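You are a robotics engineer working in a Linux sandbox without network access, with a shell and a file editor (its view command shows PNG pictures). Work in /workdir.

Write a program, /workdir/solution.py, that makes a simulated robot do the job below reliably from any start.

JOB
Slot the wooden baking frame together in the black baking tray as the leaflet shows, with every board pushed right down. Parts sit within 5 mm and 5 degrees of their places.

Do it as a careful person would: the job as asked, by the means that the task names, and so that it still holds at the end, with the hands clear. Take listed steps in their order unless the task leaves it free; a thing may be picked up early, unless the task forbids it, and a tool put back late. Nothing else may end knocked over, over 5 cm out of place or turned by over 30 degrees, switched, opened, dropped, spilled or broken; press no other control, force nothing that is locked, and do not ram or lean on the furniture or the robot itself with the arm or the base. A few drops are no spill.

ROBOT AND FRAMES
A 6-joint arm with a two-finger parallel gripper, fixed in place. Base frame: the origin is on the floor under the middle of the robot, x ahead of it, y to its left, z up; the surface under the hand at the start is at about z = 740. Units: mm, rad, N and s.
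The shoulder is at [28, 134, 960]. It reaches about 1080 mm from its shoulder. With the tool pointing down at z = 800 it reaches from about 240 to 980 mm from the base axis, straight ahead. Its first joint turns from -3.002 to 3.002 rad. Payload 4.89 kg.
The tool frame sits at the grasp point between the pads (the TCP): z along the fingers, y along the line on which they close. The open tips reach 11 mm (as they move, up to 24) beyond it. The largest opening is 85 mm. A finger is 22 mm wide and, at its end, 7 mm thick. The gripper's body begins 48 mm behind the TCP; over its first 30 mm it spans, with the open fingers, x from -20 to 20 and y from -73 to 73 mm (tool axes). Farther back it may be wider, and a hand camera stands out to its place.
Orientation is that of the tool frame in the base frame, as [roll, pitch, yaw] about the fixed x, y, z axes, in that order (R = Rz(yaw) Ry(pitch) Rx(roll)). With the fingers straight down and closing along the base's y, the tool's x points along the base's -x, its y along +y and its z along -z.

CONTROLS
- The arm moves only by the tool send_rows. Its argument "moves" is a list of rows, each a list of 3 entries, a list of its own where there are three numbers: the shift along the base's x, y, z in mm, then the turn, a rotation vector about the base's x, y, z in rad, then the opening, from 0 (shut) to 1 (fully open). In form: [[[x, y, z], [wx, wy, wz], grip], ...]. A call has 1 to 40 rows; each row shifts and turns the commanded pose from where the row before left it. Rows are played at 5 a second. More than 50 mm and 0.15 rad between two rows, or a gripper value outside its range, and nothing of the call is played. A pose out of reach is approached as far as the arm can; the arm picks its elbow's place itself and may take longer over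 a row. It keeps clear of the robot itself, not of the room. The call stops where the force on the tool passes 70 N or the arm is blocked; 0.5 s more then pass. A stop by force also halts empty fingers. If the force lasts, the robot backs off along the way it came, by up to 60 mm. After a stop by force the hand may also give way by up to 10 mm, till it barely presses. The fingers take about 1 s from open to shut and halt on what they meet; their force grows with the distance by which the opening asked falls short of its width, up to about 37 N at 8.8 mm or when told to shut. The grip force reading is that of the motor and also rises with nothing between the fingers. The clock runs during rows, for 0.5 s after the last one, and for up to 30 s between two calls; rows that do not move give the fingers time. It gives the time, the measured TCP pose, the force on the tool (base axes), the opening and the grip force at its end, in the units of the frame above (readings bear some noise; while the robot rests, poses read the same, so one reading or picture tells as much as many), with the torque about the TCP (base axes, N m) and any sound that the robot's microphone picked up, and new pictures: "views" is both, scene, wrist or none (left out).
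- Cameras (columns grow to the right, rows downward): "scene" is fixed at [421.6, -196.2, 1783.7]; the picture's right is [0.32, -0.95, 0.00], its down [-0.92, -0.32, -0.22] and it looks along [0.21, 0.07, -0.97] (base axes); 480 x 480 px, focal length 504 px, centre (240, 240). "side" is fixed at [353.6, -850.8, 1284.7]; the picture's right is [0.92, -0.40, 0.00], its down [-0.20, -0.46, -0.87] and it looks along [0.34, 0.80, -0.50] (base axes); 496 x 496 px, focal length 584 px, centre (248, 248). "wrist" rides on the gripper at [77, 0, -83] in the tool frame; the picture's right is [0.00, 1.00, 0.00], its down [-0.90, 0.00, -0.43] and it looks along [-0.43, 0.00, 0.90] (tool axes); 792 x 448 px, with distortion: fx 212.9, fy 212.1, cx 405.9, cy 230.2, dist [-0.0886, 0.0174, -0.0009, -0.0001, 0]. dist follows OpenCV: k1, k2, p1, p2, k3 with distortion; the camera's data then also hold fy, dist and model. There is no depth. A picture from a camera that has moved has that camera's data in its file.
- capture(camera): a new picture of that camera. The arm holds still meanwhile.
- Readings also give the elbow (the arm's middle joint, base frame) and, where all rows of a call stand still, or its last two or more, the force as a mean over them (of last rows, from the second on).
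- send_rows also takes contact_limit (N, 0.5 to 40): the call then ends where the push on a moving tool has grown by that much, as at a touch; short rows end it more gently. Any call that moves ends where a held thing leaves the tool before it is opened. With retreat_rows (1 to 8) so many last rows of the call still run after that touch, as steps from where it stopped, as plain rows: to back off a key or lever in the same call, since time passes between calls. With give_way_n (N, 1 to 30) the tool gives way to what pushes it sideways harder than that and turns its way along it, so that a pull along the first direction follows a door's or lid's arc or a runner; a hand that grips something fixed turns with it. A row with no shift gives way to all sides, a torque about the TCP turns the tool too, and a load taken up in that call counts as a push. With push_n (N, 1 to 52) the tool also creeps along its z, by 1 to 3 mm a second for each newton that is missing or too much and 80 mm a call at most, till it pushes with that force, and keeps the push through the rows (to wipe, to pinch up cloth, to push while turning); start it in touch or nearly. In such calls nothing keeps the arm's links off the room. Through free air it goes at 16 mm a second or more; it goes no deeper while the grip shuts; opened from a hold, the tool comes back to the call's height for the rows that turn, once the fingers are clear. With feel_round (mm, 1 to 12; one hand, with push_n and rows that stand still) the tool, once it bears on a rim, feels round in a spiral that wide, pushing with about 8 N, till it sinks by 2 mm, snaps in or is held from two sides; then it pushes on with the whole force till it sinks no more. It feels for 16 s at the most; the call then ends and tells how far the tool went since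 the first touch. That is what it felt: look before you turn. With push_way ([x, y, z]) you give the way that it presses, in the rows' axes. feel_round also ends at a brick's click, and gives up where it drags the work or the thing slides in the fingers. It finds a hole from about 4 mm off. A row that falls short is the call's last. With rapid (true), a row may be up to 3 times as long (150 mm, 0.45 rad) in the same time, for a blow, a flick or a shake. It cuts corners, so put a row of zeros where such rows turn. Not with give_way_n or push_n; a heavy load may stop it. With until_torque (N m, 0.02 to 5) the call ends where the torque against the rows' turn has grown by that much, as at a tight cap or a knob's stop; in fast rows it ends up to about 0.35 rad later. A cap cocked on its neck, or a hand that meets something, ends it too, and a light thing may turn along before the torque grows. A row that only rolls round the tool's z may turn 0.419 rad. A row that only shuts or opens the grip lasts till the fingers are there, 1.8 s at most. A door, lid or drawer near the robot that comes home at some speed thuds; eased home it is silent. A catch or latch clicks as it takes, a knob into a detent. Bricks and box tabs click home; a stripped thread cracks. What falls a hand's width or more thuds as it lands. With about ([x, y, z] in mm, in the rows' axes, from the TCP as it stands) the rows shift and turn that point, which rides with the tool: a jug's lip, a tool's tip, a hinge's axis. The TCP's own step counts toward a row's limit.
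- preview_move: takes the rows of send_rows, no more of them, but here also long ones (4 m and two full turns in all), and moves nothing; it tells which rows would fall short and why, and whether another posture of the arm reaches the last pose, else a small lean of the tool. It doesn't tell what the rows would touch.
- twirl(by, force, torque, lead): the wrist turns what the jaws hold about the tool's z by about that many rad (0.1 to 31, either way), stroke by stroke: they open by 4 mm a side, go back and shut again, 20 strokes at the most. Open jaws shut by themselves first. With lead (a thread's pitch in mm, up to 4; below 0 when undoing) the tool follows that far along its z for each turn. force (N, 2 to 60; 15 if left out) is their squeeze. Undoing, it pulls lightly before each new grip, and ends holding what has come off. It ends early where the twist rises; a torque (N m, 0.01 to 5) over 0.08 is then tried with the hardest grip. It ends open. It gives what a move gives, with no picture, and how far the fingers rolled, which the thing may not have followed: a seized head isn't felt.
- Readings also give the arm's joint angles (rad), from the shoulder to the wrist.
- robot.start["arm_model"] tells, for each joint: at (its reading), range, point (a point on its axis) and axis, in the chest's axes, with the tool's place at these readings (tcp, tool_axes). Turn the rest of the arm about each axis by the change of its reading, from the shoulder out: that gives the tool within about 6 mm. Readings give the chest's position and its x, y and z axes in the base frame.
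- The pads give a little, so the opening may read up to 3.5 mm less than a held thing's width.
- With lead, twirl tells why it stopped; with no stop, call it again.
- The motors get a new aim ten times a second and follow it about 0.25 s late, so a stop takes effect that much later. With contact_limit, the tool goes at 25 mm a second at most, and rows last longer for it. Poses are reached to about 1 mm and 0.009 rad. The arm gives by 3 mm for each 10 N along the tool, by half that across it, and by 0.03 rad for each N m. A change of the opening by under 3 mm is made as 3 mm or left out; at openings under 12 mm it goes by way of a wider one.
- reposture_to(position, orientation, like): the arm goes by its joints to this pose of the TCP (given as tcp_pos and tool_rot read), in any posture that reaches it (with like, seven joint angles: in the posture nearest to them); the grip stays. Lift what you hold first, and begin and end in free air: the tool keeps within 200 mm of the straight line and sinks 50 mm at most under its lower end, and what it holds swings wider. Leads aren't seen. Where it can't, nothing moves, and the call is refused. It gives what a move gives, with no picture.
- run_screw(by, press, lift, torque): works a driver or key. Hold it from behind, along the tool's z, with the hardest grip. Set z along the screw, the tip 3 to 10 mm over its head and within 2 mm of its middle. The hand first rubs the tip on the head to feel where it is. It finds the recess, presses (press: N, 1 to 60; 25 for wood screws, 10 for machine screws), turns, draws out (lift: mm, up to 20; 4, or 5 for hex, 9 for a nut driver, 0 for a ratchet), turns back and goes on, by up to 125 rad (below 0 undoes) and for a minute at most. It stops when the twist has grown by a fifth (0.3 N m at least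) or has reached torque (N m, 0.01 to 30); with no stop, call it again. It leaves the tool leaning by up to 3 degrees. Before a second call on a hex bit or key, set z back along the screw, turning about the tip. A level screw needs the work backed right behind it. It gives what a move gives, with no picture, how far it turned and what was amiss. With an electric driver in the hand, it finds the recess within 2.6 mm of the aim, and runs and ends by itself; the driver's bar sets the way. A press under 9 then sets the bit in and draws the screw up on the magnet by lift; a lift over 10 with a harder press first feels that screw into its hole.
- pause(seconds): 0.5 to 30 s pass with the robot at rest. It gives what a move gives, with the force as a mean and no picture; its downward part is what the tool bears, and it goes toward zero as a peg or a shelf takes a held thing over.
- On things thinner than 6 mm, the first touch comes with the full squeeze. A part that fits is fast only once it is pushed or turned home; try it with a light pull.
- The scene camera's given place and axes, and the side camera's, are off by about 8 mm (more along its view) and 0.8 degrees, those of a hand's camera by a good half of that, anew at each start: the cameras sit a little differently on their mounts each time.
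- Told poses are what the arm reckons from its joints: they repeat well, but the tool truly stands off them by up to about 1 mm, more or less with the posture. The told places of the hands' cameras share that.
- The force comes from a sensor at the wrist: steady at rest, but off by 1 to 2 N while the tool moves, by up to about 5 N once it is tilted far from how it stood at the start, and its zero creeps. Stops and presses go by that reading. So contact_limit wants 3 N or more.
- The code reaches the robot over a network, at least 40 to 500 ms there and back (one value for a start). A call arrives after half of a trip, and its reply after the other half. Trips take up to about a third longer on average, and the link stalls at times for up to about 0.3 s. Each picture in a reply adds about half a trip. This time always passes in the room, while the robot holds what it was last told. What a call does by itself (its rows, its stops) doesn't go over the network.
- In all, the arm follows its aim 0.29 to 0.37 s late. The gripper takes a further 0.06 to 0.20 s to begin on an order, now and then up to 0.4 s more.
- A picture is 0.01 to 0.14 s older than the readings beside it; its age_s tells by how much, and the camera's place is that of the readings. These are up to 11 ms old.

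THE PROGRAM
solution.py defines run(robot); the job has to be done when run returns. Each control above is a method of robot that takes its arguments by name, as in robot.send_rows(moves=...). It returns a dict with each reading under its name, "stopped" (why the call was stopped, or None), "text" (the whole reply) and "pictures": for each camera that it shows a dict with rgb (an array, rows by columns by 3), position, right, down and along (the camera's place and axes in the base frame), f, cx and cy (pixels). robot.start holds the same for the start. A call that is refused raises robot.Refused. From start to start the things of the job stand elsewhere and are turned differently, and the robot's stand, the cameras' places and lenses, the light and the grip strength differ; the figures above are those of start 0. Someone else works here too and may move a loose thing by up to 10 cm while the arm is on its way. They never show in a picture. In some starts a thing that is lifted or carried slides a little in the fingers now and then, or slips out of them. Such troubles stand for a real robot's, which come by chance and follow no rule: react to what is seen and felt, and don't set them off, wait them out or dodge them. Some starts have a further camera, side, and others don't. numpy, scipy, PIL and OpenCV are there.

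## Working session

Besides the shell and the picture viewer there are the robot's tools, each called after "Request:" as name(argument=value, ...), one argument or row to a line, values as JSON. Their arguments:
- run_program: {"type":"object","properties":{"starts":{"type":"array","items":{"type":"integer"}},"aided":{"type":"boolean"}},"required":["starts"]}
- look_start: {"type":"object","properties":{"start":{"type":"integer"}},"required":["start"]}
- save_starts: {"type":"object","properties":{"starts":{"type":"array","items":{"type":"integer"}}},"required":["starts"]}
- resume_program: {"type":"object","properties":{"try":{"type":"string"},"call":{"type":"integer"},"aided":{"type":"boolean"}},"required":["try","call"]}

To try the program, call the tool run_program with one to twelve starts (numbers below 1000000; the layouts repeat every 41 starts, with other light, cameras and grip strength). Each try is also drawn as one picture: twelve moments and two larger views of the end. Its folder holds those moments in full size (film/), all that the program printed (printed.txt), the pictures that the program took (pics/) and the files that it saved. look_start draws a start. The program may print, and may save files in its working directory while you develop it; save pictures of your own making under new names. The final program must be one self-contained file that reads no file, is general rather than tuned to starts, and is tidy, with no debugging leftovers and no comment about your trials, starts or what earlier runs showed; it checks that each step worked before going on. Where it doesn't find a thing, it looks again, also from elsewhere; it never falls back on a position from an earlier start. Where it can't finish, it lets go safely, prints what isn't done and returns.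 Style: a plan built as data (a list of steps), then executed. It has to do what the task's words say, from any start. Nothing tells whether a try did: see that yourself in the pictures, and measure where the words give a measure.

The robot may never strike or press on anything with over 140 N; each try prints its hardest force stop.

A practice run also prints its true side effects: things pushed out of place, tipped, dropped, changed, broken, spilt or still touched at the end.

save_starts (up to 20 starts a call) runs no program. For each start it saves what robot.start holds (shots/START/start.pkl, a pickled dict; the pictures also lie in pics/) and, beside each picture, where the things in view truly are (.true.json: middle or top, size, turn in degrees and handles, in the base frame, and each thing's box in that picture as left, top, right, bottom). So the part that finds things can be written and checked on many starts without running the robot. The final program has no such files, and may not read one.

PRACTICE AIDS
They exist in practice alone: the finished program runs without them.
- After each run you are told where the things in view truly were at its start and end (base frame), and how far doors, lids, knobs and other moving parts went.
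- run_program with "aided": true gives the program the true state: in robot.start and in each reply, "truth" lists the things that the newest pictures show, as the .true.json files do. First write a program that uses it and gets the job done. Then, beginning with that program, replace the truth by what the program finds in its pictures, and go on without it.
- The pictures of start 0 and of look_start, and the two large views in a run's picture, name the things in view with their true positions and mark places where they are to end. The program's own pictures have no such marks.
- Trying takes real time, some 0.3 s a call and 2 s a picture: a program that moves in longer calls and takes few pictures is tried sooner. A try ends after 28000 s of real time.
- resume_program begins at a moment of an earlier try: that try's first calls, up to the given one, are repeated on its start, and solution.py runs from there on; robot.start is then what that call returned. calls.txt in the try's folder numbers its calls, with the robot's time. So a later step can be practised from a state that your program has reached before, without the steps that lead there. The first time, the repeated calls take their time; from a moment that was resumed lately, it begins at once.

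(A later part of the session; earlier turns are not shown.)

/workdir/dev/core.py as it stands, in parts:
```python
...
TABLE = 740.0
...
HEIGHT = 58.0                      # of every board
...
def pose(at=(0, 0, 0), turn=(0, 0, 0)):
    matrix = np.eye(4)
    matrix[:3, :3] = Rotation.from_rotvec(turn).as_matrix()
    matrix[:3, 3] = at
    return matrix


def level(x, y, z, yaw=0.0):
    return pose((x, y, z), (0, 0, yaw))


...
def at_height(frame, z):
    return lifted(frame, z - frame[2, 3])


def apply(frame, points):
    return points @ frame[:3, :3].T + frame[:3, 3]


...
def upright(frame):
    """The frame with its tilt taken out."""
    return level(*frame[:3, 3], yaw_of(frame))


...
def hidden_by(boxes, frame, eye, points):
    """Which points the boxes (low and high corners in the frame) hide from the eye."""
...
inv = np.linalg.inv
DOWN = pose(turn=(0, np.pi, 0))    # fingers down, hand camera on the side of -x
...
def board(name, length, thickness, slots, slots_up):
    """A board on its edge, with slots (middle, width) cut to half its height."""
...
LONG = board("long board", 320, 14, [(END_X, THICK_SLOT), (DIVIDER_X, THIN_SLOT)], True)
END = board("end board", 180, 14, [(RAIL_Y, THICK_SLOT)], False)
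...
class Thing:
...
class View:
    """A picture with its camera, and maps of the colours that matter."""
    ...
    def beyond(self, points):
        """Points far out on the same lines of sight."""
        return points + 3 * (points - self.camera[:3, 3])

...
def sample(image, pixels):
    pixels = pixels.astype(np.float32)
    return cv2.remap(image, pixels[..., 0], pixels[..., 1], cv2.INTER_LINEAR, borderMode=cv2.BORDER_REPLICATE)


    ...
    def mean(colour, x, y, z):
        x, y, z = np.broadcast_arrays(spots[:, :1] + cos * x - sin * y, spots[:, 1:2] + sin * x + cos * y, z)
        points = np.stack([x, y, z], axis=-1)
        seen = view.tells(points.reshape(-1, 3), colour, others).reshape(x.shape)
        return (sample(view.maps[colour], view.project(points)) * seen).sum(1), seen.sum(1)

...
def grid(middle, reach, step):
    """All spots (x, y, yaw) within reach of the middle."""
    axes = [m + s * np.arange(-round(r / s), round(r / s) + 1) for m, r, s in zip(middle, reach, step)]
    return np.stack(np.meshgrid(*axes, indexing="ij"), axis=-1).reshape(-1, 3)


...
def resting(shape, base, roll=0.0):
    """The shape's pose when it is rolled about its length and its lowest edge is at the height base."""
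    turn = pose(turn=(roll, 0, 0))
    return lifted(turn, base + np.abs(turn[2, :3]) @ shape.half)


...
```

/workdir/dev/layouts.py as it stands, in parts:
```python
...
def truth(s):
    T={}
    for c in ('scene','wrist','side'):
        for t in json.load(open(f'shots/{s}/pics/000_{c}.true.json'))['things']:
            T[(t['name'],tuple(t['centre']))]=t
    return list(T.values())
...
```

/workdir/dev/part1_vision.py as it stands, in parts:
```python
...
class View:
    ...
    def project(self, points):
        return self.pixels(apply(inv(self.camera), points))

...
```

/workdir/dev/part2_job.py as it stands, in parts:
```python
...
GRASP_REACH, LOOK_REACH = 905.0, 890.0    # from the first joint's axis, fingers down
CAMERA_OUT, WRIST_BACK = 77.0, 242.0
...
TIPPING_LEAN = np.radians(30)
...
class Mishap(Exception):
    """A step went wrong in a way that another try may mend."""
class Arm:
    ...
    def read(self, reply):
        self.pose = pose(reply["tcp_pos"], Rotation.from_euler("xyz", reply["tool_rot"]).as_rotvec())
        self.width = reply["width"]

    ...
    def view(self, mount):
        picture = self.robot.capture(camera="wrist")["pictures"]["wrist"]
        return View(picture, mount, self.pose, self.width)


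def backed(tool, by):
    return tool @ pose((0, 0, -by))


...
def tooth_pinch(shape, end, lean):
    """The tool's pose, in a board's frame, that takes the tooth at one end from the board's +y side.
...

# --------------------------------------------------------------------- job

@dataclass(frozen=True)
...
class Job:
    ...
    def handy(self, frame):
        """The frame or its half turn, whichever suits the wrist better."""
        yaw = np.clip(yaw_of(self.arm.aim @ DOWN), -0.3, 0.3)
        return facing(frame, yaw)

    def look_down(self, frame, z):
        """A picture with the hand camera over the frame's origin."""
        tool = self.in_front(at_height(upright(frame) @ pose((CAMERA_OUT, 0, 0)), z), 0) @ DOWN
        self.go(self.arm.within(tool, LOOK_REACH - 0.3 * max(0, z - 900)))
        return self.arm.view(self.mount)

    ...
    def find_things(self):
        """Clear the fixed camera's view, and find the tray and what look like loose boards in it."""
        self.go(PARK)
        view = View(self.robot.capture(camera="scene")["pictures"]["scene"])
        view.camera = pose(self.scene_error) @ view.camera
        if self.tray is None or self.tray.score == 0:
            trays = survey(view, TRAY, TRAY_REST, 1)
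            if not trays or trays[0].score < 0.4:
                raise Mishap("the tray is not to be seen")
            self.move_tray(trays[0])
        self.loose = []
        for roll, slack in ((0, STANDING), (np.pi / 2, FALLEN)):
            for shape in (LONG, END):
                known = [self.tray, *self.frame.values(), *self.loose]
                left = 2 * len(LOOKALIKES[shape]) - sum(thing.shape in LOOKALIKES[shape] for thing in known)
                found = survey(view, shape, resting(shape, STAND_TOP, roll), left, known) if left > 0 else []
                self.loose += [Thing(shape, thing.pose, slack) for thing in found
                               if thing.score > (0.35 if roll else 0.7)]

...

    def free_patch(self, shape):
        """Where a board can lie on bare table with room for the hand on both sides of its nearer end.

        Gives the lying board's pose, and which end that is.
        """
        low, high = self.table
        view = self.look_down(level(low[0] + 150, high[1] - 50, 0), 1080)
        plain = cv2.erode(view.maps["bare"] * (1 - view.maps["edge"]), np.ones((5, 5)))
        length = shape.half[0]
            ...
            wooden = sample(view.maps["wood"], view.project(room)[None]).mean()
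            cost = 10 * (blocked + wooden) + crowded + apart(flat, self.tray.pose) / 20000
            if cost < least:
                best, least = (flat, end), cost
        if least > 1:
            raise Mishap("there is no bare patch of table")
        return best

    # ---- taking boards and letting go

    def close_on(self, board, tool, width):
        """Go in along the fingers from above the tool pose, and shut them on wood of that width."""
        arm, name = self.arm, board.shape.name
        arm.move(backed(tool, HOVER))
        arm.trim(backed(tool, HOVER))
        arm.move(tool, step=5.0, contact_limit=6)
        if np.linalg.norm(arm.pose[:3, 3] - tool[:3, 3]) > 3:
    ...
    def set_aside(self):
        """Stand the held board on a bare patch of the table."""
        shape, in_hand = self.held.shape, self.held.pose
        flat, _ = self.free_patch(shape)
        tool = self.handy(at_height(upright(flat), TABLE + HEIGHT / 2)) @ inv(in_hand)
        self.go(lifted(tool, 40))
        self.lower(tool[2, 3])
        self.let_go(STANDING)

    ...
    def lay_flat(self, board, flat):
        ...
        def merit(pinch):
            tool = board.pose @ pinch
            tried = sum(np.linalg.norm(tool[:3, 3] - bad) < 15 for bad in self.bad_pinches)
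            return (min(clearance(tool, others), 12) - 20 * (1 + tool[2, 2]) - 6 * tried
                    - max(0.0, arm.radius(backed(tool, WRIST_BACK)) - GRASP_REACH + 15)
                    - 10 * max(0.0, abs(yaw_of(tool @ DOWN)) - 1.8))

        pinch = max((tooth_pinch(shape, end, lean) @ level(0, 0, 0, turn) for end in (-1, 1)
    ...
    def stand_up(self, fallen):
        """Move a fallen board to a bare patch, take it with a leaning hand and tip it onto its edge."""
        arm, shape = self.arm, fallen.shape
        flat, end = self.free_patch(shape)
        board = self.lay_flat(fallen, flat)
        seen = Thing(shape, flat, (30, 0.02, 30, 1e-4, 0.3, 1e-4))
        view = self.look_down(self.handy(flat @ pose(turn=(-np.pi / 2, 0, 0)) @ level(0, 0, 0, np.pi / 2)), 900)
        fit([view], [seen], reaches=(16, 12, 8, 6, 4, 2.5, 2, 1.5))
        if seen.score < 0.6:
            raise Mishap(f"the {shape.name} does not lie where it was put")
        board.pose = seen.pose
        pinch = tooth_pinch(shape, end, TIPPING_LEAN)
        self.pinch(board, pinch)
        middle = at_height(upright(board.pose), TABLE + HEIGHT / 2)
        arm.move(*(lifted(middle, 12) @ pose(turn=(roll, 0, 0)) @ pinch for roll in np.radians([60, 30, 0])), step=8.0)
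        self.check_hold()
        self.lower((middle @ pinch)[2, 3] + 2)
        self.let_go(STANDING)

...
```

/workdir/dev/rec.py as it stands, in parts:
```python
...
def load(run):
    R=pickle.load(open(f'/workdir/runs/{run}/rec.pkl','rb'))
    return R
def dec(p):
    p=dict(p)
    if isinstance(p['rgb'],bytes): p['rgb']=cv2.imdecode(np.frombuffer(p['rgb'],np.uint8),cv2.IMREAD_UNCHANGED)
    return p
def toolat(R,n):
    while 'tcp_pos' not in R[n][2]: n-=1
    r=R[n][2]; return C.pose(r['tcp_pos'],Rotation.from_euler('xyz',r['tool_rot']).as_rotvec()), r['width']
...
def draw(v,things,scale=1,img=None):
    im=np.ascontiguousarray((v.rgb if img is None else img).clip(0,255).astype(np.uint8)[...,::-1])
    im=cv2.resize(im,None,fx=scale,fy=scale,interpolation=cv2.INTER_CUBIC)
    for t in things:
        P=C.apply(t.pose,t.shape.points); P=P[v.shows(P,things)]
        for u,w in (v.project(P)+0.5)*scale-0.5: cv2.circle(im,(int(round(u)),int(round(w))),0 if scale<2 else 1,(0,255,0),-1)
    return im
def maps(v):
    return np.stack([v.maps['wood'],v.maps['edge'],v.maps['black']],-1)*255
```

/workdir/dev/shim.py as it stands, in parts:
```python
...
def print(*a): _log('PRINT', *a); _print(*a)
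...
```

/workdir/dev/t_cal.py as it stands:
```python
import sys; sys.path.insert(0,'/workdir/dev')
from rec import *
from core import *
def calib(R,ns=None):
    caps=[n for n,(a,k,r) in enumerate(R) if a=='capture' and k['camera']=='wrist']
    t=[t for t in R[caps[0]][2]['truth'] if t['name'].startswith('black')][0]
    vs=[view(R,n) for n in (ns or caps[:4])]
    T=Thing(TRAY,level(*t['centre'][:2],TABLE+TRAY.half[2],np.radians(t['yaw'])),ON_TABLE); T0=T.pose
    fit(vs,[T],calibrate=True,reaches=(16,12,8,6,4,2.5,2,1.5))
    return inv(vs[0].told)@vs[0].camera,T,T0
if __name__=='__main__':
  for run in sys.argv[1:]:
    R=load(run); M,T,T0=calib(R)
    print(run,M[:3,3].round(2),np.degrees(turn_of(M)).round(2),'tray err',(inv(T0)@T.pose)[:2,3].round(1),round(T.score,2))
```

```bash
    def g(job, *a, **k):
        if name in ('fetch', 'put_down', 'draw_in', 'calibrate', 'stand_up', 'lay_flat', 'pinch', 'set_aside', 'lower', 'true_up'): _log('==', name, [getattr(getattr(x, 'shape', x), 'name', '') for x in a])
        r = f(job, *a, **k)
        if name == 'find_things': _log('   found', _fmt(job.tray.pose), *[_th(t) for t in job.loose])
        if name == 'calibrate': _log('   mount', job.mount[:3, 3].round(2), np.degrees(turn_of(job.mount)).round(2), 'tray', _fmt(job.tray.pose), round(job.tray.score, 2), 'scene', job.scene_error.round())
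        if name == 'grasp': _log('   grasped', _fmt(a[0].pose))
        if name == 'free_patch': _log('   patch', _fmt(r[0]), np.degrees(yaw_of(r[0])).round(), r[1])
        if name == 'measure_held' and job.held: _log('   held', _fmt(inv(HOLD) @ job.held.pose), r and round(r.score, 2))
        if name == 'measure_frame': _log('   tray', _fmt(job.tray.pose), round(job.tray.score, 2), ' '.join('%s%s%.2f' % (p.shape.name[0], _fmt(inv(p.on(job.tray.pose)) @ facing(t.pose, yaw_of(p.on(job.tray.pose)))), t.score) for p, t in job.frame.items()))
        return r
    setattr(Job, name, g)
    for i, st in enumerate(PLAN):
        if st[1] is f: PLAN[i] = (st[0], g, *st[2:])
for _n in ('find_things', 'calibrate', 'grasp', 'measure_held', 'measure_frame', 'fetch', 'put_down', 'draw_in', 'stand_up', 'lay_flat', 'pinch', 'set_aside', 'lower', 'free_patch', 'true_up'): _wrap(_n)
def _spy(name):
    f = globals()[name]
    def g(*a, **k):
        t0 = _time.process_time(); r = f(*a, **k)
        _log('  ', name, '%.1fs' % (_time.process_time() - t0), *[_th(t) for t in (r if isinstance(r, list) else [r])][:5]); return r
    globals()[name] = g
for _n in ('sight_standing', 'maybe_fallen', 'sight_fallen'): _spy(_n)
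'''+s[b:]
open(p,'w').write(s)
p='/workdir/dev/rec.py'; s=open(p).read()
s=s.replace("v.maps['pale'],v.maps['dark'],v.maps['black']","v.maps['wood'],v.maps['edge'],v.maps['black']")
open(p,'w').write(s)
E
cat > dev/build.sh <<'E'
#!/bin/bash
cd /workdir; cat dev/part1_vision.py dev/part2_job.py > dev/core.py
if [ "$1" = final ]; then cp dev/core.py solution.py; else cat dev/core.py $1 dev/shim.py > solution.py; fi
python3 -c "import solution"
E
cat > dev/drop.py <<'E'


# practice only: drop one board on purpose, stop once it is in the frame
_lift0, _put0 = Job.lift, Job.put_in
def _lift(job, board, in_hand):
    _lift0(job, board, in_hand)
    if in_hand is HOLD and not job.dropped and job.n == job.which:
        job.dropped = True; rng = job.rng
        side = rng.choice([-1, 1]) * rng.uniform(5, 14)
        job.arm.move(lifted(job.arm.aim, rng.uniform(5, 35)) @ pose((0, side, 0), (rng.normal(0, .08), 0, rng.normal(0, .05))), step=10.)
        job.arm.grip(OPEN); job.arm.grip(0); job.check_hold()
def _put(job, shape, x, y):
    if not hasattr(job, 'rng'):
        job.rng = np.random.default_rng(int(abs(job.robot.start['tcp_pos'][0] * 10) + job.robot.start['pictures']['scene']['f'] * 1000))
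        job.which = WHICH[job.rng.integers(len(WHICH))]; job.dropped = False
    job.n = len(job.frame)
    if job.n > job.which and Place(shape, x, y) not in job.frame: raise SystemError('recovered')
    _put0(job, shape, x, y)
Job.lift = _lift
PLAN[2:8] = [(st[0], _put, *st[2:]) for st in PLAN[2:8]]
WHICH = [0, 1, 2, 3, 4, 5]
E
dev/build.sh dev/drop.py; cat > dev/t_scene.py <<'E'
import sys,glob,os; sys.path.insert(0,'/workdir/dev')
from rec import *
from core import *
for d in sorted(glob.glob('/workdir/runs/01[45]_*')+glob.glob('/workdir/runs/013_*')):
    R=load(os.path.basename(d))
    for n,(a,k,r) in enumerate(R):
        if a=='capture' and k['camera']=='scene':
            v=view(R,n); T=r['truth']; tr=survey(v,TRAY,TRAY_REST,1); known=list(tr); o=[]
            for sh,m in ((LONG,2),(END,4)):
                f=survey(v,sh,resting(sh,STAND_TOP),m+1,known)
                ok=[min(np.linalg.norm(t.pose[:2,3]-c['centre'][:2]) for c in T if abs(c['size'][0]-2*sh.half[0])<5)<45 for t in f]
                o.append('%d ok min %.2f false %.2f'%(sum(ok),min([t.score for t,k in zip(f,ok) if k] or [0]),max([t.score for t,k in zip(f,ok) if not k] or [0])))
                known+=[t for t,k in zip(f,ok) if k]
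            print(os.path.basename(d)[4:],'%.2f'%tr[0].score,' | '.join(o)); break
E
python3 dev/t_scene.py
```

```text
start0 0.98 2 ok min 0.97 false 0.62 | 4 ok min 0.97 false 0.70
start1 0.98 2 ok min 0.97 false 0.55 | 4 ok min 0.97 false 0.73
start15 0.94 2 ok min 0.91 false 0.58 | 4 ok min 0.97 false 0.72
start2 0.98 2 ok min 0.97 false 0.55 | 4 ok min 0.97 false 0.71
start3 0.98 2 ok min 0.97 false 0.55 | 4 ok min 0.97 false 0.66
start35 0.97 2 ok min 0.97 false 0.63 | 4 ok min 0.97 false 0.64
start10 0.93 2 ok min 0.97 false 0.62 | 4 ok min 0.97 false 0.74
start11 0.95 2 ok min 0.97 false 0.55 | 4 ok min 0.97 false 0.73
start12 0.98 2 ok min 0.97 false 0.55 | 4 ok min 0.97 false 0.72
start13 0.98 2 ok min 0.97 false 0.59 | 4 ok min 0.97 false 0.69
start4 0.76 2 ok min 0.97 false 0.55 | 4 ok min 0.97 false 0.75
start5 0.98 2 ok min 0.97 false 0.68 | 4 ok min 0.97 false 0.72
start6 0.98 2 ok min 0.97 false 0.55 | 4 ok min 0.97 false 0.74
start7 0.98 2 ok min 0.97 false 0.65 | 4 ok min 0.97 false 0.71
start8 0.98 2 ok min 0.97 false 0.55 | 4 ok min 0.97 false 0.68
start9 0.98 2 ok min 0.97 false 0.55 | 4 ok min 0.97 false 0.68
start14 0.98 2 ok min 0.97 false 0.59 | 4 ok min 0.97 false 0.64
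start16 0.98 2 ok min 0.97 false 0.65 | 4 ok min 0.97 false 0.69
start17 0.98 2 ok min 0.97 false 0.55 | 4 ok min 0.97 false 0.73
start18 0.98 2 ok min 0.97 false 0.55 | 4 ok min 0.97 false 0.72
start19 0.98 2 ok min 0.97 false 0.55 | 4 ok min 0.97 false 0.70
start20 0.98 2 ok min 0.97 false 0.59 | 4 ok min 0.96 false 0.71
start21 0.98 2 ok min 0.97 false 0.59 | 4 ok min 0.96 false 0.58
start22 0.98 2 ok min 0.97 false 0.62 | 4 ok min 0.97 false 0.72
start23 0.98 2 ok min 0.97 false 0.58 | 4 ok min 0.97 false 0.67
start4 0.76 2 ok min 0.97 false 0.55 | 4 ok min 0.97 false 0.75
start5 0.98 2 ok min 0.97 false 0.68 | 4 ok min 0.97 false 0.72
start6 0.98 2 ok min 0.97 false 0.55 | 4 ok min 0.97 false 0.74
```

```bash
cd /workdir && sed -i 's/if thing.score > (0.35 if roll else 0.7)\]/if thing.score > (0.35 if roll else 0.8)]/; s/found = survey(view, shape, resting(shape, STAND_TOP, roll), left, known) if left > 0 else \[\]/found = survey(view, shape, resting(shape, STAND_TOP, roll), left + 1, known) if left > 0 else []/' dev/part2_job.py && sed -i 's/^WHICH = .*/WHICH = [0, 1, 2, 2, 3, 4]/' dev/drop.py && dev/build.sh dev/drop.py
```

```text
(no output)
```

Request:
run_program(
  starts=[0,5,14],
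  aided=true,
)

```text
start 0: the program ran to its end; ended at 211 s after 75 calls; force stops 0; side effects: none; picture: runs/016_start0/film.png
truly, at the start (base frame, mm): black baking tray middle [719.0, -71.0, 748.0], turned 171.0 degrees; long board middle [715.0, 265.0, 775.0], turned -10.0 degrees; end board middle [614.0, -374.0, 775.0], turned -90.0 degrees; thin divider middle [550.0, -374.0, 775.0], turned -90.0 degrees; long board middle [704.0, 202.0, 775.0], turned -10.0 degrees; end board middle [742.0, -373.0, 775.0], turned -90.0 degrees; thin divider middle [678.0, -373.0, 775.0], turned -90.0 degrees; drying stand middle [709.0, 233.0, 751.0], turned -10.0 degrees
truly, at the end (base frame, mm): black baking tray middle [719.0, -71.0, 748.0], turned 171.0 degrees; long board middle [711.0, -130.0, 773.0], turned -9.0 degrees; end board middle [614.0, -374.0, 775.0], turned -90.0 degrees; thin divider middle [550.0, -374.0, 775.0], turned -90.0 degrees; long board middle [704.0, 204.0, 769.0], turned -23.0 degrees; end board middle [742.0, -373.0, 775.0], turned -90.0 degrees; thin divider middle [678.0, -373.0, 775.0], turned -90.0 degrees; drying stand middle [709.0, 233.0, 751.0], turned -9.0 degrees
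stand the second long board in the tray: the long board has slipped out of the fingers
stand the second long board in the tray: there is no bare patch of table
stand the second long board in the tray: there is no bare patch of table
stand the second long board in the tray: there is no bare patch of table
stand the second long board in the tray: there is no bare patch of table

start 5: the program ran to its end; ended at 64 s after 32 calls; force stops 0; side effects: none; picture: runs/016_start5/film.png
truly, at the start (base frame, mm): black baking tray middle [619.0, -84.0, 748.0], turned -26.0 degrees; long board middle [719.0, 240.0, 775.0], turned 12.0 degrees; end board middle [536.0, -425.0, 775.0], turned -94.0 degrees; thin divider middle [472.0, -420.0, 775.0], turned -94.0 degrees; long board middle [733.0, 177.0, 775.0], turned 12.0 degrees; end board middle [664.0, -434.0, 775.0], turned -94.0 degrees; thin divider middle [600.0, -430.0, 775.0], turned -94.0 degrees; drying stand middle [568.0, -427.0, 751.0], turned -94.0 degrees
truly, at the end (base frame, mm): black baking tray middle [619.0, -84.0, 748.0], turned -26.0 degrees; long board middle [592.0, -139.0, 773.0], turned -26.0 degrees; end board middle [536.0, -425.0, 775.0], turned -94.0 degrees; thin divider middle [472.0, -420.0, 775.0], turned -94.0 degrees; long board middle [733.0, 177.0, 775.0], turned 12.0 degrees; end board middle [664.0, -434.0, 775.0], turned -94.0 degrees; thin divider middle [600.0, -430.0, 775.0], turned -94.0 degrees; drying stand middle [726.0, 209.0, 751.0], turned 12.0 degrees; baking frame leaflet middle [952.0, -114.0, 873.0], turned -97.0 degrees; drying stand middle [568.0, -427.0, 751.0], turned -94.0 degrees
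recovered

start 14: the program ran to its end; ended at 81 s after 42 calls; force stops 0; side effects: none; picture: runs/016_start14/film.png
truly, at the start (base frame, mm): black baking tray middle [658.0, -71.0, 748.0], turned 159.0 degrees; long board middle [731.0, 296.0, 775.0], turned 12.0 degrees; end board middle [567.0, -373.0, 775.0], turned -74.0 degrees; thin divider middle [506.0, -391.0, 775.0], turned -74.0 degrees; long board middle [744.0, 233.0, 775.0], turned 12.0 degrees; end board middle [690.0, -338.0, 775.0], turned -74.0 degrees; thin divider middle [629.0, -356.0, 775.0], turned -74.0 degrees; drying stand middle [598.0, -364.0, 751.0], turned -74.0 degrees
truly, at the end (base frame, mm): black baking tray middle [658.0, -71.0, 748.0], turned 159.0 degrees; long board middle [635.0, -127.0, 773.0], turned -21.0 degrees; end board middle [567.0, -373.0, 775.0], turned -74.0 degrees; thin divider middle [506.0, -391.0, 775.0], turned -74.0 degrees; long board middle [744.0, 232.0, 775.0], turned 12.0 degrees; end board middle [690.0, -338.0, 775.0], turned -74.0 degrees; thin divider middle [629.0, -356.0, 775.0], turned -74.0 degrees; baking frame leaflet middle [975.0, -93.0, 873.0], turned -92.0 degrees; drying stand middle [738.0, 264.0, 751.0], turned 12.0 degrees; drying stand middle [598.0, -364.0, 751.0], turned -74.0 degrees
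stand the first long board in the tray: the long board does not go right down
recovered
```

```bash
cd /workdir && dev/lg 016_start14 "PRINT" 22 14 170; echo; dev/lg 016_start0 "no bare" 16 0 230
```

```text
  #13 t32 n7 d[-78.3, 16.6, -126.3]  -> [730.4, 294.4, 834.2] F [-1.5, -0.6, 0.2] w 38.4  
  #14 capture wrist
  #16 t36 n11 d[0.0, 0.0, -41.0] cl6 -> [731.0, 293.9, 792.8] F [-0.8, -0.2, 0.1] w 38.4  
  #17 t39 n4 d[0.0, 0.0, 0.0]  -> [730.9, 294.0, 792.9] F [-0.8, -0.2, 0.3] w 14.0  
   grasped (731.4 294.5 774.9 y11.70 p0.04 r-0.00)
  #18 t40 n4 d[0.0, 0.0, 25.0]  -> [731.0, 293.7, 817.9] F [-0.8, -0.3, -2.5] w 14.0  
  #19 t42 n3 d[-1.7, 8.2, 6.6]  -> [728.9, 302.0, 824.6] F [-0.7, 0.0, -3.0] w 14.0  
  #20 t44 n4 d[0.0, 0.0, 0.0]  -> [729.0, 302.0, 824.6] F [-0.7, -0.4, -1.4] w 38.4  
  #21 t46 n4 d[0.0, 0.0, 0.0]  -> [729.0, 302.0, 824.7] F [-0.6, -0.1, -1.1] w 14.0  
== put_down ['long board']
  #22 t51 n22 d[-126.4, -417.9, 70.5]  -> [602.9, -115.1, 894.8] F [-0.7, 0.2, -2.7] w 14.0  
  #23 capture wrist
     TRUTH long (605 -115 854 y-21 t5) long (744 232 775 y12 t0)
   held (4.5 -2.0 -19.7 y-0.71 p-0.00 r0.03) 0.66
   tray (657.5 -72.4 747.8 y-20.98 p0.00 r0.00) 0.97 
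  #24 t54 n7 d[29.3, -9.7, -64.3]  -> [632.6, -124.7, 830.5] F [-1.3, -0.4, -1.8] w 14.0  
  #25 capture wrist
     TRUTH long (635 -125 789 y-20 t5)
   held (3.2 -2.7 -15.1 y-0.74 p-0.00 r0.02) 0.65
  #28 t58 n6 d[0.0, 0.0, -15.0] cl6 -> [633.5, -125.0, 813.8] F [-1.1, -0.8, -0.4] w 14.0 STOP in row 6: 
  #30 t61 n11 d[0.0, 0.0, -13.0] cl10 -> [634.0, -124.9, 813.7] F [-1.1, -0.5, 2.4] w 14.0 STOP in row 5: 
  #31 t63 n5 d[0.0, 0.0, 12.4]  -> [634.2, -124.8, 825.8] F [-0.2, -0.8, -2.4] w 14.0  
PRINT stand the first long board in the tray: the long board does not go right down
== put_down ['long board']
  #32 t65 n6 d[-30.7, 9.0, 68.9]  -> [603.3, -115.7, 894.6] F [0.0, -0.2, -1.9] w 14.0  
  #33 capture wrist
     TRUTH long (607 -117 854 y-21 t1)
   held (4.4 -1.8 -22.3 y-0.18 p0.00 r0.02) 0.84
   tray (657.3 -72.3 747.8 y-20.98 p0.00 r-0.00) 0.96 
  #34 t67 n7 d[27.1, -8.6, -61.7]  -> [630.7, -124.2, 833.3] F [-0.6, -0.4, -1.5] w 14.0  
  #35 capture wrist
     TRUTH long (635 -125 793 y-21 t1)
   held (4.3 -1.4 -22.5 y-0.27 p-0.00 r0.01) 0.87
  #38 t72 n6 d[0.0, 0.0, -15.0] cl6 -> [630.8, -124.8, 818.9] F [-0.8, 0.2, -1.9] w 14.0  
  #39 t74 n11 d[0.0, 0.0, -13.0] cl10 -> [630.8, -125.0, 813.7] F [-1.0, -1.0, -0.2] w 14.0 STOP in row 9: 
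  #40 t77 n4 d[0.0, 0.0, 0.0]  -> [630.7, -125.0, 813.7] F [-0.5, -1.1, -0.6] w 38.4  
  #41 t81 n17 d[45.1, 101.2, 86.3]  -> [676.2, -23.8, 899.6] F [-1.0, -1.3, -0.2] w 38.4  

  #43 t101 n7 d[0.4, 1.8, 41.0]  -> [704.1, 192.8, 889.4] F [0.4, 0.4, 0.0] w 38.1  
PRINT stand the second long board in the tray: the long board has slipped out of the fingers
== fetch ['long board']
  #44 t103 n6 d[73.8, -22.3, 69.4]  -> [777.7, 169.9, 959.5] F [-0.1, 0.8, 0.1] w 38.1  
  #45 capture wrist
     TRUTH dryin(709 233 751 y-9 t0) long (704 204 769 y-23 t90)
   sight_standing 1.4s
   maybe_fallen 7.1s l(716.8 201.1 747.0 y-22.65 p0.00 r90.00)0.97 l(704.3 203.2 760.6 y-22.44 p0.00 r60.00)0.97 l(705.0 203.4 769.0 y-22.44 p0.00 r90.00)0.97 l(681.6 211.9 790.6 y-22.65 p0.00 r30.00)0.97 l(690.3 209.6 782.6 y-21.
  #46 t116 n15 d[23.7, 78.6, -60.0]  -> [801.9, 248.7, 899.5] F [0.1, 0.0, 0.1] w 38.1  
  #47 capture wrist
  #48 t119 n5 d[-110.7, 46.2, 0.0]  -> [690.9, 295.2, 899.5] F [0.2, 0.1, 0.1] w 38.1  
  #49 capture wrist
   sight_fallen 1.9s l(705.5 204.9 769.2 y-22.54 p0.04 r-89.68)0.93
== stand_up ['long board']
  #50 t126 n13 d[77.3, -54.1, 180.0]  -> [768.2, 241.2, 1079.4] F [0.4, 1.1, -0.3] w 38.1  
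  #51 capture wrist
PRINT stand the second long board in the tray: there is no bare patch of table
```

```bash
cd /workdir && cat > dev/t.py <<'E'
import sys; sys.path.insert(0,'/workdir/dev')
from t_cal import *
R=load('016_start0'); M,T,_=calib(R); v=view(R,51,M)
plain = cv2.erode(v.maps["bare"] * (1 - v.maps["edge"]), np.ones((5, 5)))
a=draw(v,[]); b=np.dstack([plain*255]*3).astype(np.uint8)
for x in range(400,1001,100):
    for y in range(-200,801,100):
        u,w=v.project(np.array([x,y,740.])); cv2.circle(a,(int(u),int(w)),2,(0,0,255) if (x,y)!=(600,400) else (0,255,0),-1)
cv2.imwrite('dev/t.png',np.hstack([a,b]))
E
python3 dev/t.py
```

```text
(no output)
```

View /workdir/dev/t.png

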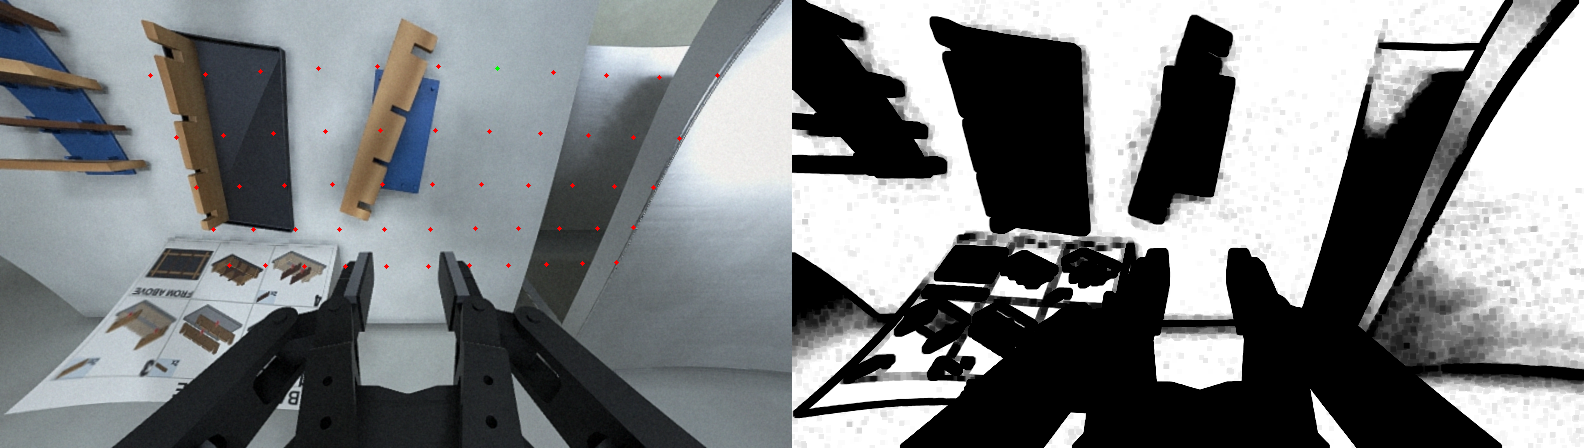

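```bash
cd /workdir && python3 - <<'E'
p='dev/part2_job.py'; s=open(p).read()
def rep(a,b):
    global s
    assert s.count(a)==1,a
    s=s.replace(a,b)
a=s.index('    def free_patch'); b=s.index('    # ---- taking boards')
s=s[:a]+'''    def free_patch(self, board):
        """Where the board can lie on bare table, and the end at which the hand has room to tip it up."""
        (near, _), (_, left) = self.table
        view = self.look_down(level(near, left - 50, 0), 1150)
        patch = bare_patch(view, board, self.arm.axis, near, left)
        if patch is None:
            raise Mishap("there is no bare patch of table")
        return patch

'''+s[b:]
rep('''# --------------------------------------------------------------------- job
''','''def bare_patch(view, board, axis, near, left):
    """The best place in the view to lay the board and tip it up, as its pose and the end to take.

    The table is known to reach from x = near onwards and up to y = left; axis is the arm's first joint.
    """
    shape, length = board.shape, board.shape.half[0]
    itself = np.array([[-shape.half - 12, shape.half + 12]])
    cells = grid((near + 150, left - 100, TABLE), (520, 680, 0), (4, 4, 1))
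    pixels = view.project(cells)[None, :].reshape(261, -1, 2)
    own = hidden_by(itself, board.pose, view.camera[:3, 3], view.beyond(cells)).reshape(pixels.shape[:2])
    plain = cv2.erode(view.maps["bare"] * (1 - view.maps["edge"]), np.ones((3, 3)))
    rough, filled, wooden = (sample(image, pixels) * ~own
                             for image in (1 - plain, 1 - view.maps["bare"], view.maps["wood"]))
    spots = grid((near + 180, left - 100, 0), (160, 320, 0), (16, 16, 1))

    def share(image, points):
        return sample(image, (points[None, :, 1::-1] + spots[:, None, 1::-1] - cells[0, 1::-1]) / 4).mean(1)

    def radius(point):
        return np.linalg.norm(spots[:, :2] + point[:2] - axis, axis=1)

    best, least = None, 1.0
    for yaw in np.arange(0, 2 * np.pi, np.pi / 12):
        flat = level(0, 0, 0, yaw) @ resting(shape, TABLE, np.pi / 2)
        bed = apply(flat, grid((0, 0, 0), (length + 16, 0, 48), (8, 1, 8)))
        for end in (-1, 1):
            tool = level(0, 0, 0, yaw) @ tooth_pinch(shape, end, TIPPING_LEAN)
            wrist = backed(tool, WRIST_BACK)[:3, 3]
            outward = (spots[:, :2] + wrist[:2] - axis) @ tool[:2, 2] / radius(wrist)
            close = apply(flat, grid((end * (length - 10), 0, -10), (56, 0, 96), (8, 1, 8)))
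            wide = apply(flat, grid((end * (length - 10), 0, -60), (80, 0, 224), (16, 1, 16)))
            cost = (20 * (share(rough, bed) + share(wooden, wide)) + 3 * share(filled, close)
                    + 0.3 * share(filled, wide) + 0.2 * np.abs(outward + 0.15) + radius(wrist) / 5000)
            cost[(spots[:, 0] + bed[:, 0].min() < near - 16) | (spots[:, 1] + wrist[1] > left + 260)
                 | (radius(wrist) > 870 - 100 * np.maximum(-outward, 0)) | (radius(tool[:3, 3]) > 880)
                 | (radius(np.zeros(2)) > 880) | ((outward > 0.3) & (spots[:, 0] + wrist[0] > near - 60))] = np.inf
            if cost.min() < least:
                best, least = (pose(spots[cost.argmin()]) @ flat, end), cost.min()
    bare_patch.cost = least
    return best


# --------------------------------------------------------------------- job
''')
rep('''        shape, in_hand = self.held.shape, self.held.pose
        flat, _ = self.free_patch(shape)
        tool = self.handy(at_height(upright(flat), TABLE + HEIGHT / 2)) @ inv(in_hand)
''','''        flat, _ = self.free_patch(Thing(self.held.shape, pose()))
        tool = self.handy(at_height(upright(flat), TABLE + HEIGHT / 2)) @ inv(self.held.pose)
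''')
rep("flat, end = self.free_patch(shape)","flat, end = self.free_patch(fallen)")
rep('''                    - max(0.0, arm.radius(backed(tool, WRIST_BACK)) - GRASP_REACH + 15)
''','''                    - max(0.0, arm.radius(backed(tool, WRIST_BACK)) - GRASP_REACH + 15)
                    - max(0.0, arm.radius(backed(flat @ pinch, WRIST_BACK)) - GRASP_REACH + 15)
''')
open(p,'w').write(s)
E
dev/build.sh dev/drop.py
cat > dev/t_patch.py <<'E'
import sys,time; sys.path.insert(0,'/workdir/dev')
from rec import *
from core import *
from layouts import truth
pic=dec(load('016_start0')[51][2]['pictures']['wrist']); tool0,_=toolat(load('016_start0'),51)
ims=[]
for s in range(40):
    T=truth(s); things=[t for t in T if t['name'][:3] in ('bla','lon','end','thi')]
    def corners(t,z0=None):
        h=np.array(t['size'])/2
        return apply(level(*t['centre'],np.radians(t['yaw'])),np.array([[i,j,k] for i in(-1,1) for j in(-1,1) for k in(-1,1)])*h)
    P=np.vstack([corners(t) for t in things]); near,left=P[:,0].min(),P[:,1].max()
    L=[t for t in things if t['name'][0]=='l']; C_=[t for t in things if t['name'][0] in 'et']
    yl=L[0]['yaw']; stands=[dict(centre=[*np.mean([t['centre'][:2] for t in G],0),751],size=sz,yaw=G[0]['yaw']) for G,sz in((L,[200,108,22]),(C_,[100,236,22]))]
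    tray=[t for t in things if t['name'][0]=='b'][0]
    out=[]
    for shape in (LONG,END):
        tool=level(near+77,left-50,1150)@DOWN; p=dict(pic); p['position']=np.array(pic['position'])+tool[:3,3]-tool0[:3,3]; p['dist']=np.zeros(5); p['f']=p['fy']=190.
        v=View(p); im=np.full((448,792,3),(120,125,100),np.uint8)
        def poly(P,c): cv2.fillConvexPoly(im,cv2.convexHull(v.project(P).astype(np.int32)),c)
        poly(np.array([[near-20,left+200,740],[near+700,left+200,740],[near+700,-800,740],[near-20,-800,740.]]),(210,210,210))
        for t in stands: poly(corners(t),(40,70,140))
        poly(corners(tray),(40,40,45))
        for t in (C_+L if shape is LONG else C_): poly(corners(t),(190,140,90))
        poly(corners(dict(tray,centre=[*tray['centre'][:2],773],size=[320,180 if shape is END else 134,58])),(190,140,90))
        for t in T:
            if 'leaflet' in t['name']: poly(corners(dict(t,centre=[*t['centre'][:2],745],size=[420,193,10])),(190,140,90))
        p['rgb']=im; v=View(p); t0=time.time()
        r=bare_patch(v,Thing(shape,pose()),np.array([60.,0]),near,left)
        out.append('%.2f'%bare_patch.cost if r else 'NONE')
        if r:
            flat,end=r; im=draw(v,[Thing(shape,flat)]); tl=at_height(upright(flat),769)@tooth_pinch(shape,end,TIPPING_LEAN)
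            a,b=v.project(np.array([[*tl[:2,3],740],[*backed(tl,242)[:2,3],740]])).astype(int); cv2.line(im,tuple(map(int,a)),tuple(map(int,b)),(0,0,255),3)
        if s in (0,4,6,11,18,21,23,35): ims.append(cv2.resize(im[:330,150:650],None,fx=.7,fy=.7,interpolation=cv2.INTER_AREA))
    print(s,*out,end=' | ')
print(time.time()-t0)
cv2.imwrite('/workdir/dev/t.png',np.vstack([np.hstack(ims[i:i+4]) for i in range(0,16,4)]))
E
python3 dev/t_patch.py
```

```text
0 NONE 0.22 | 1 0.56 0.20 | 2 0.68 0.23 | 3 0.37 0.16 | 4 0.94 0.17 | 5 0.17 0.14 | 6 0.61 0.16 | 7 0.49 0.12 | 8 0.67 0.23 | 9 NONE 0.21 | 10 NONE 0.23 | 11 0.65 0.14 | 12 NONE 0.21 | 13 0.82 0.18 | 14 0.38 0.15 | 15 0.99 0.22 | 16 NONE 0.25 | 17 0.82 0.17 | 18 0.34 0.22 | 19 0.60 0.22 | 20 NONE 0.23 | 21 0.13 0.13 | 22 0.33 0.17 | 23 0.33 0.21 | 24 0.49 0.17 | 25 NONE 0.24 | 26 0.32 0.10 | 27 0.45 0.20 | 28 0.52 0.17 | 29 NONE 0.15 | 30 0.59 0.21 | 31 0.78 0.18 | 32 NONE 0.15 | 33 NONE 0.25 | 34 0.11 0.10 | 35 0.85 0.16 | 36 NONE 0.23 | 37 0.60 0.21 | 38 0.19 0.15 | 39 0.48 0.18 | 1.0888288021087646
```

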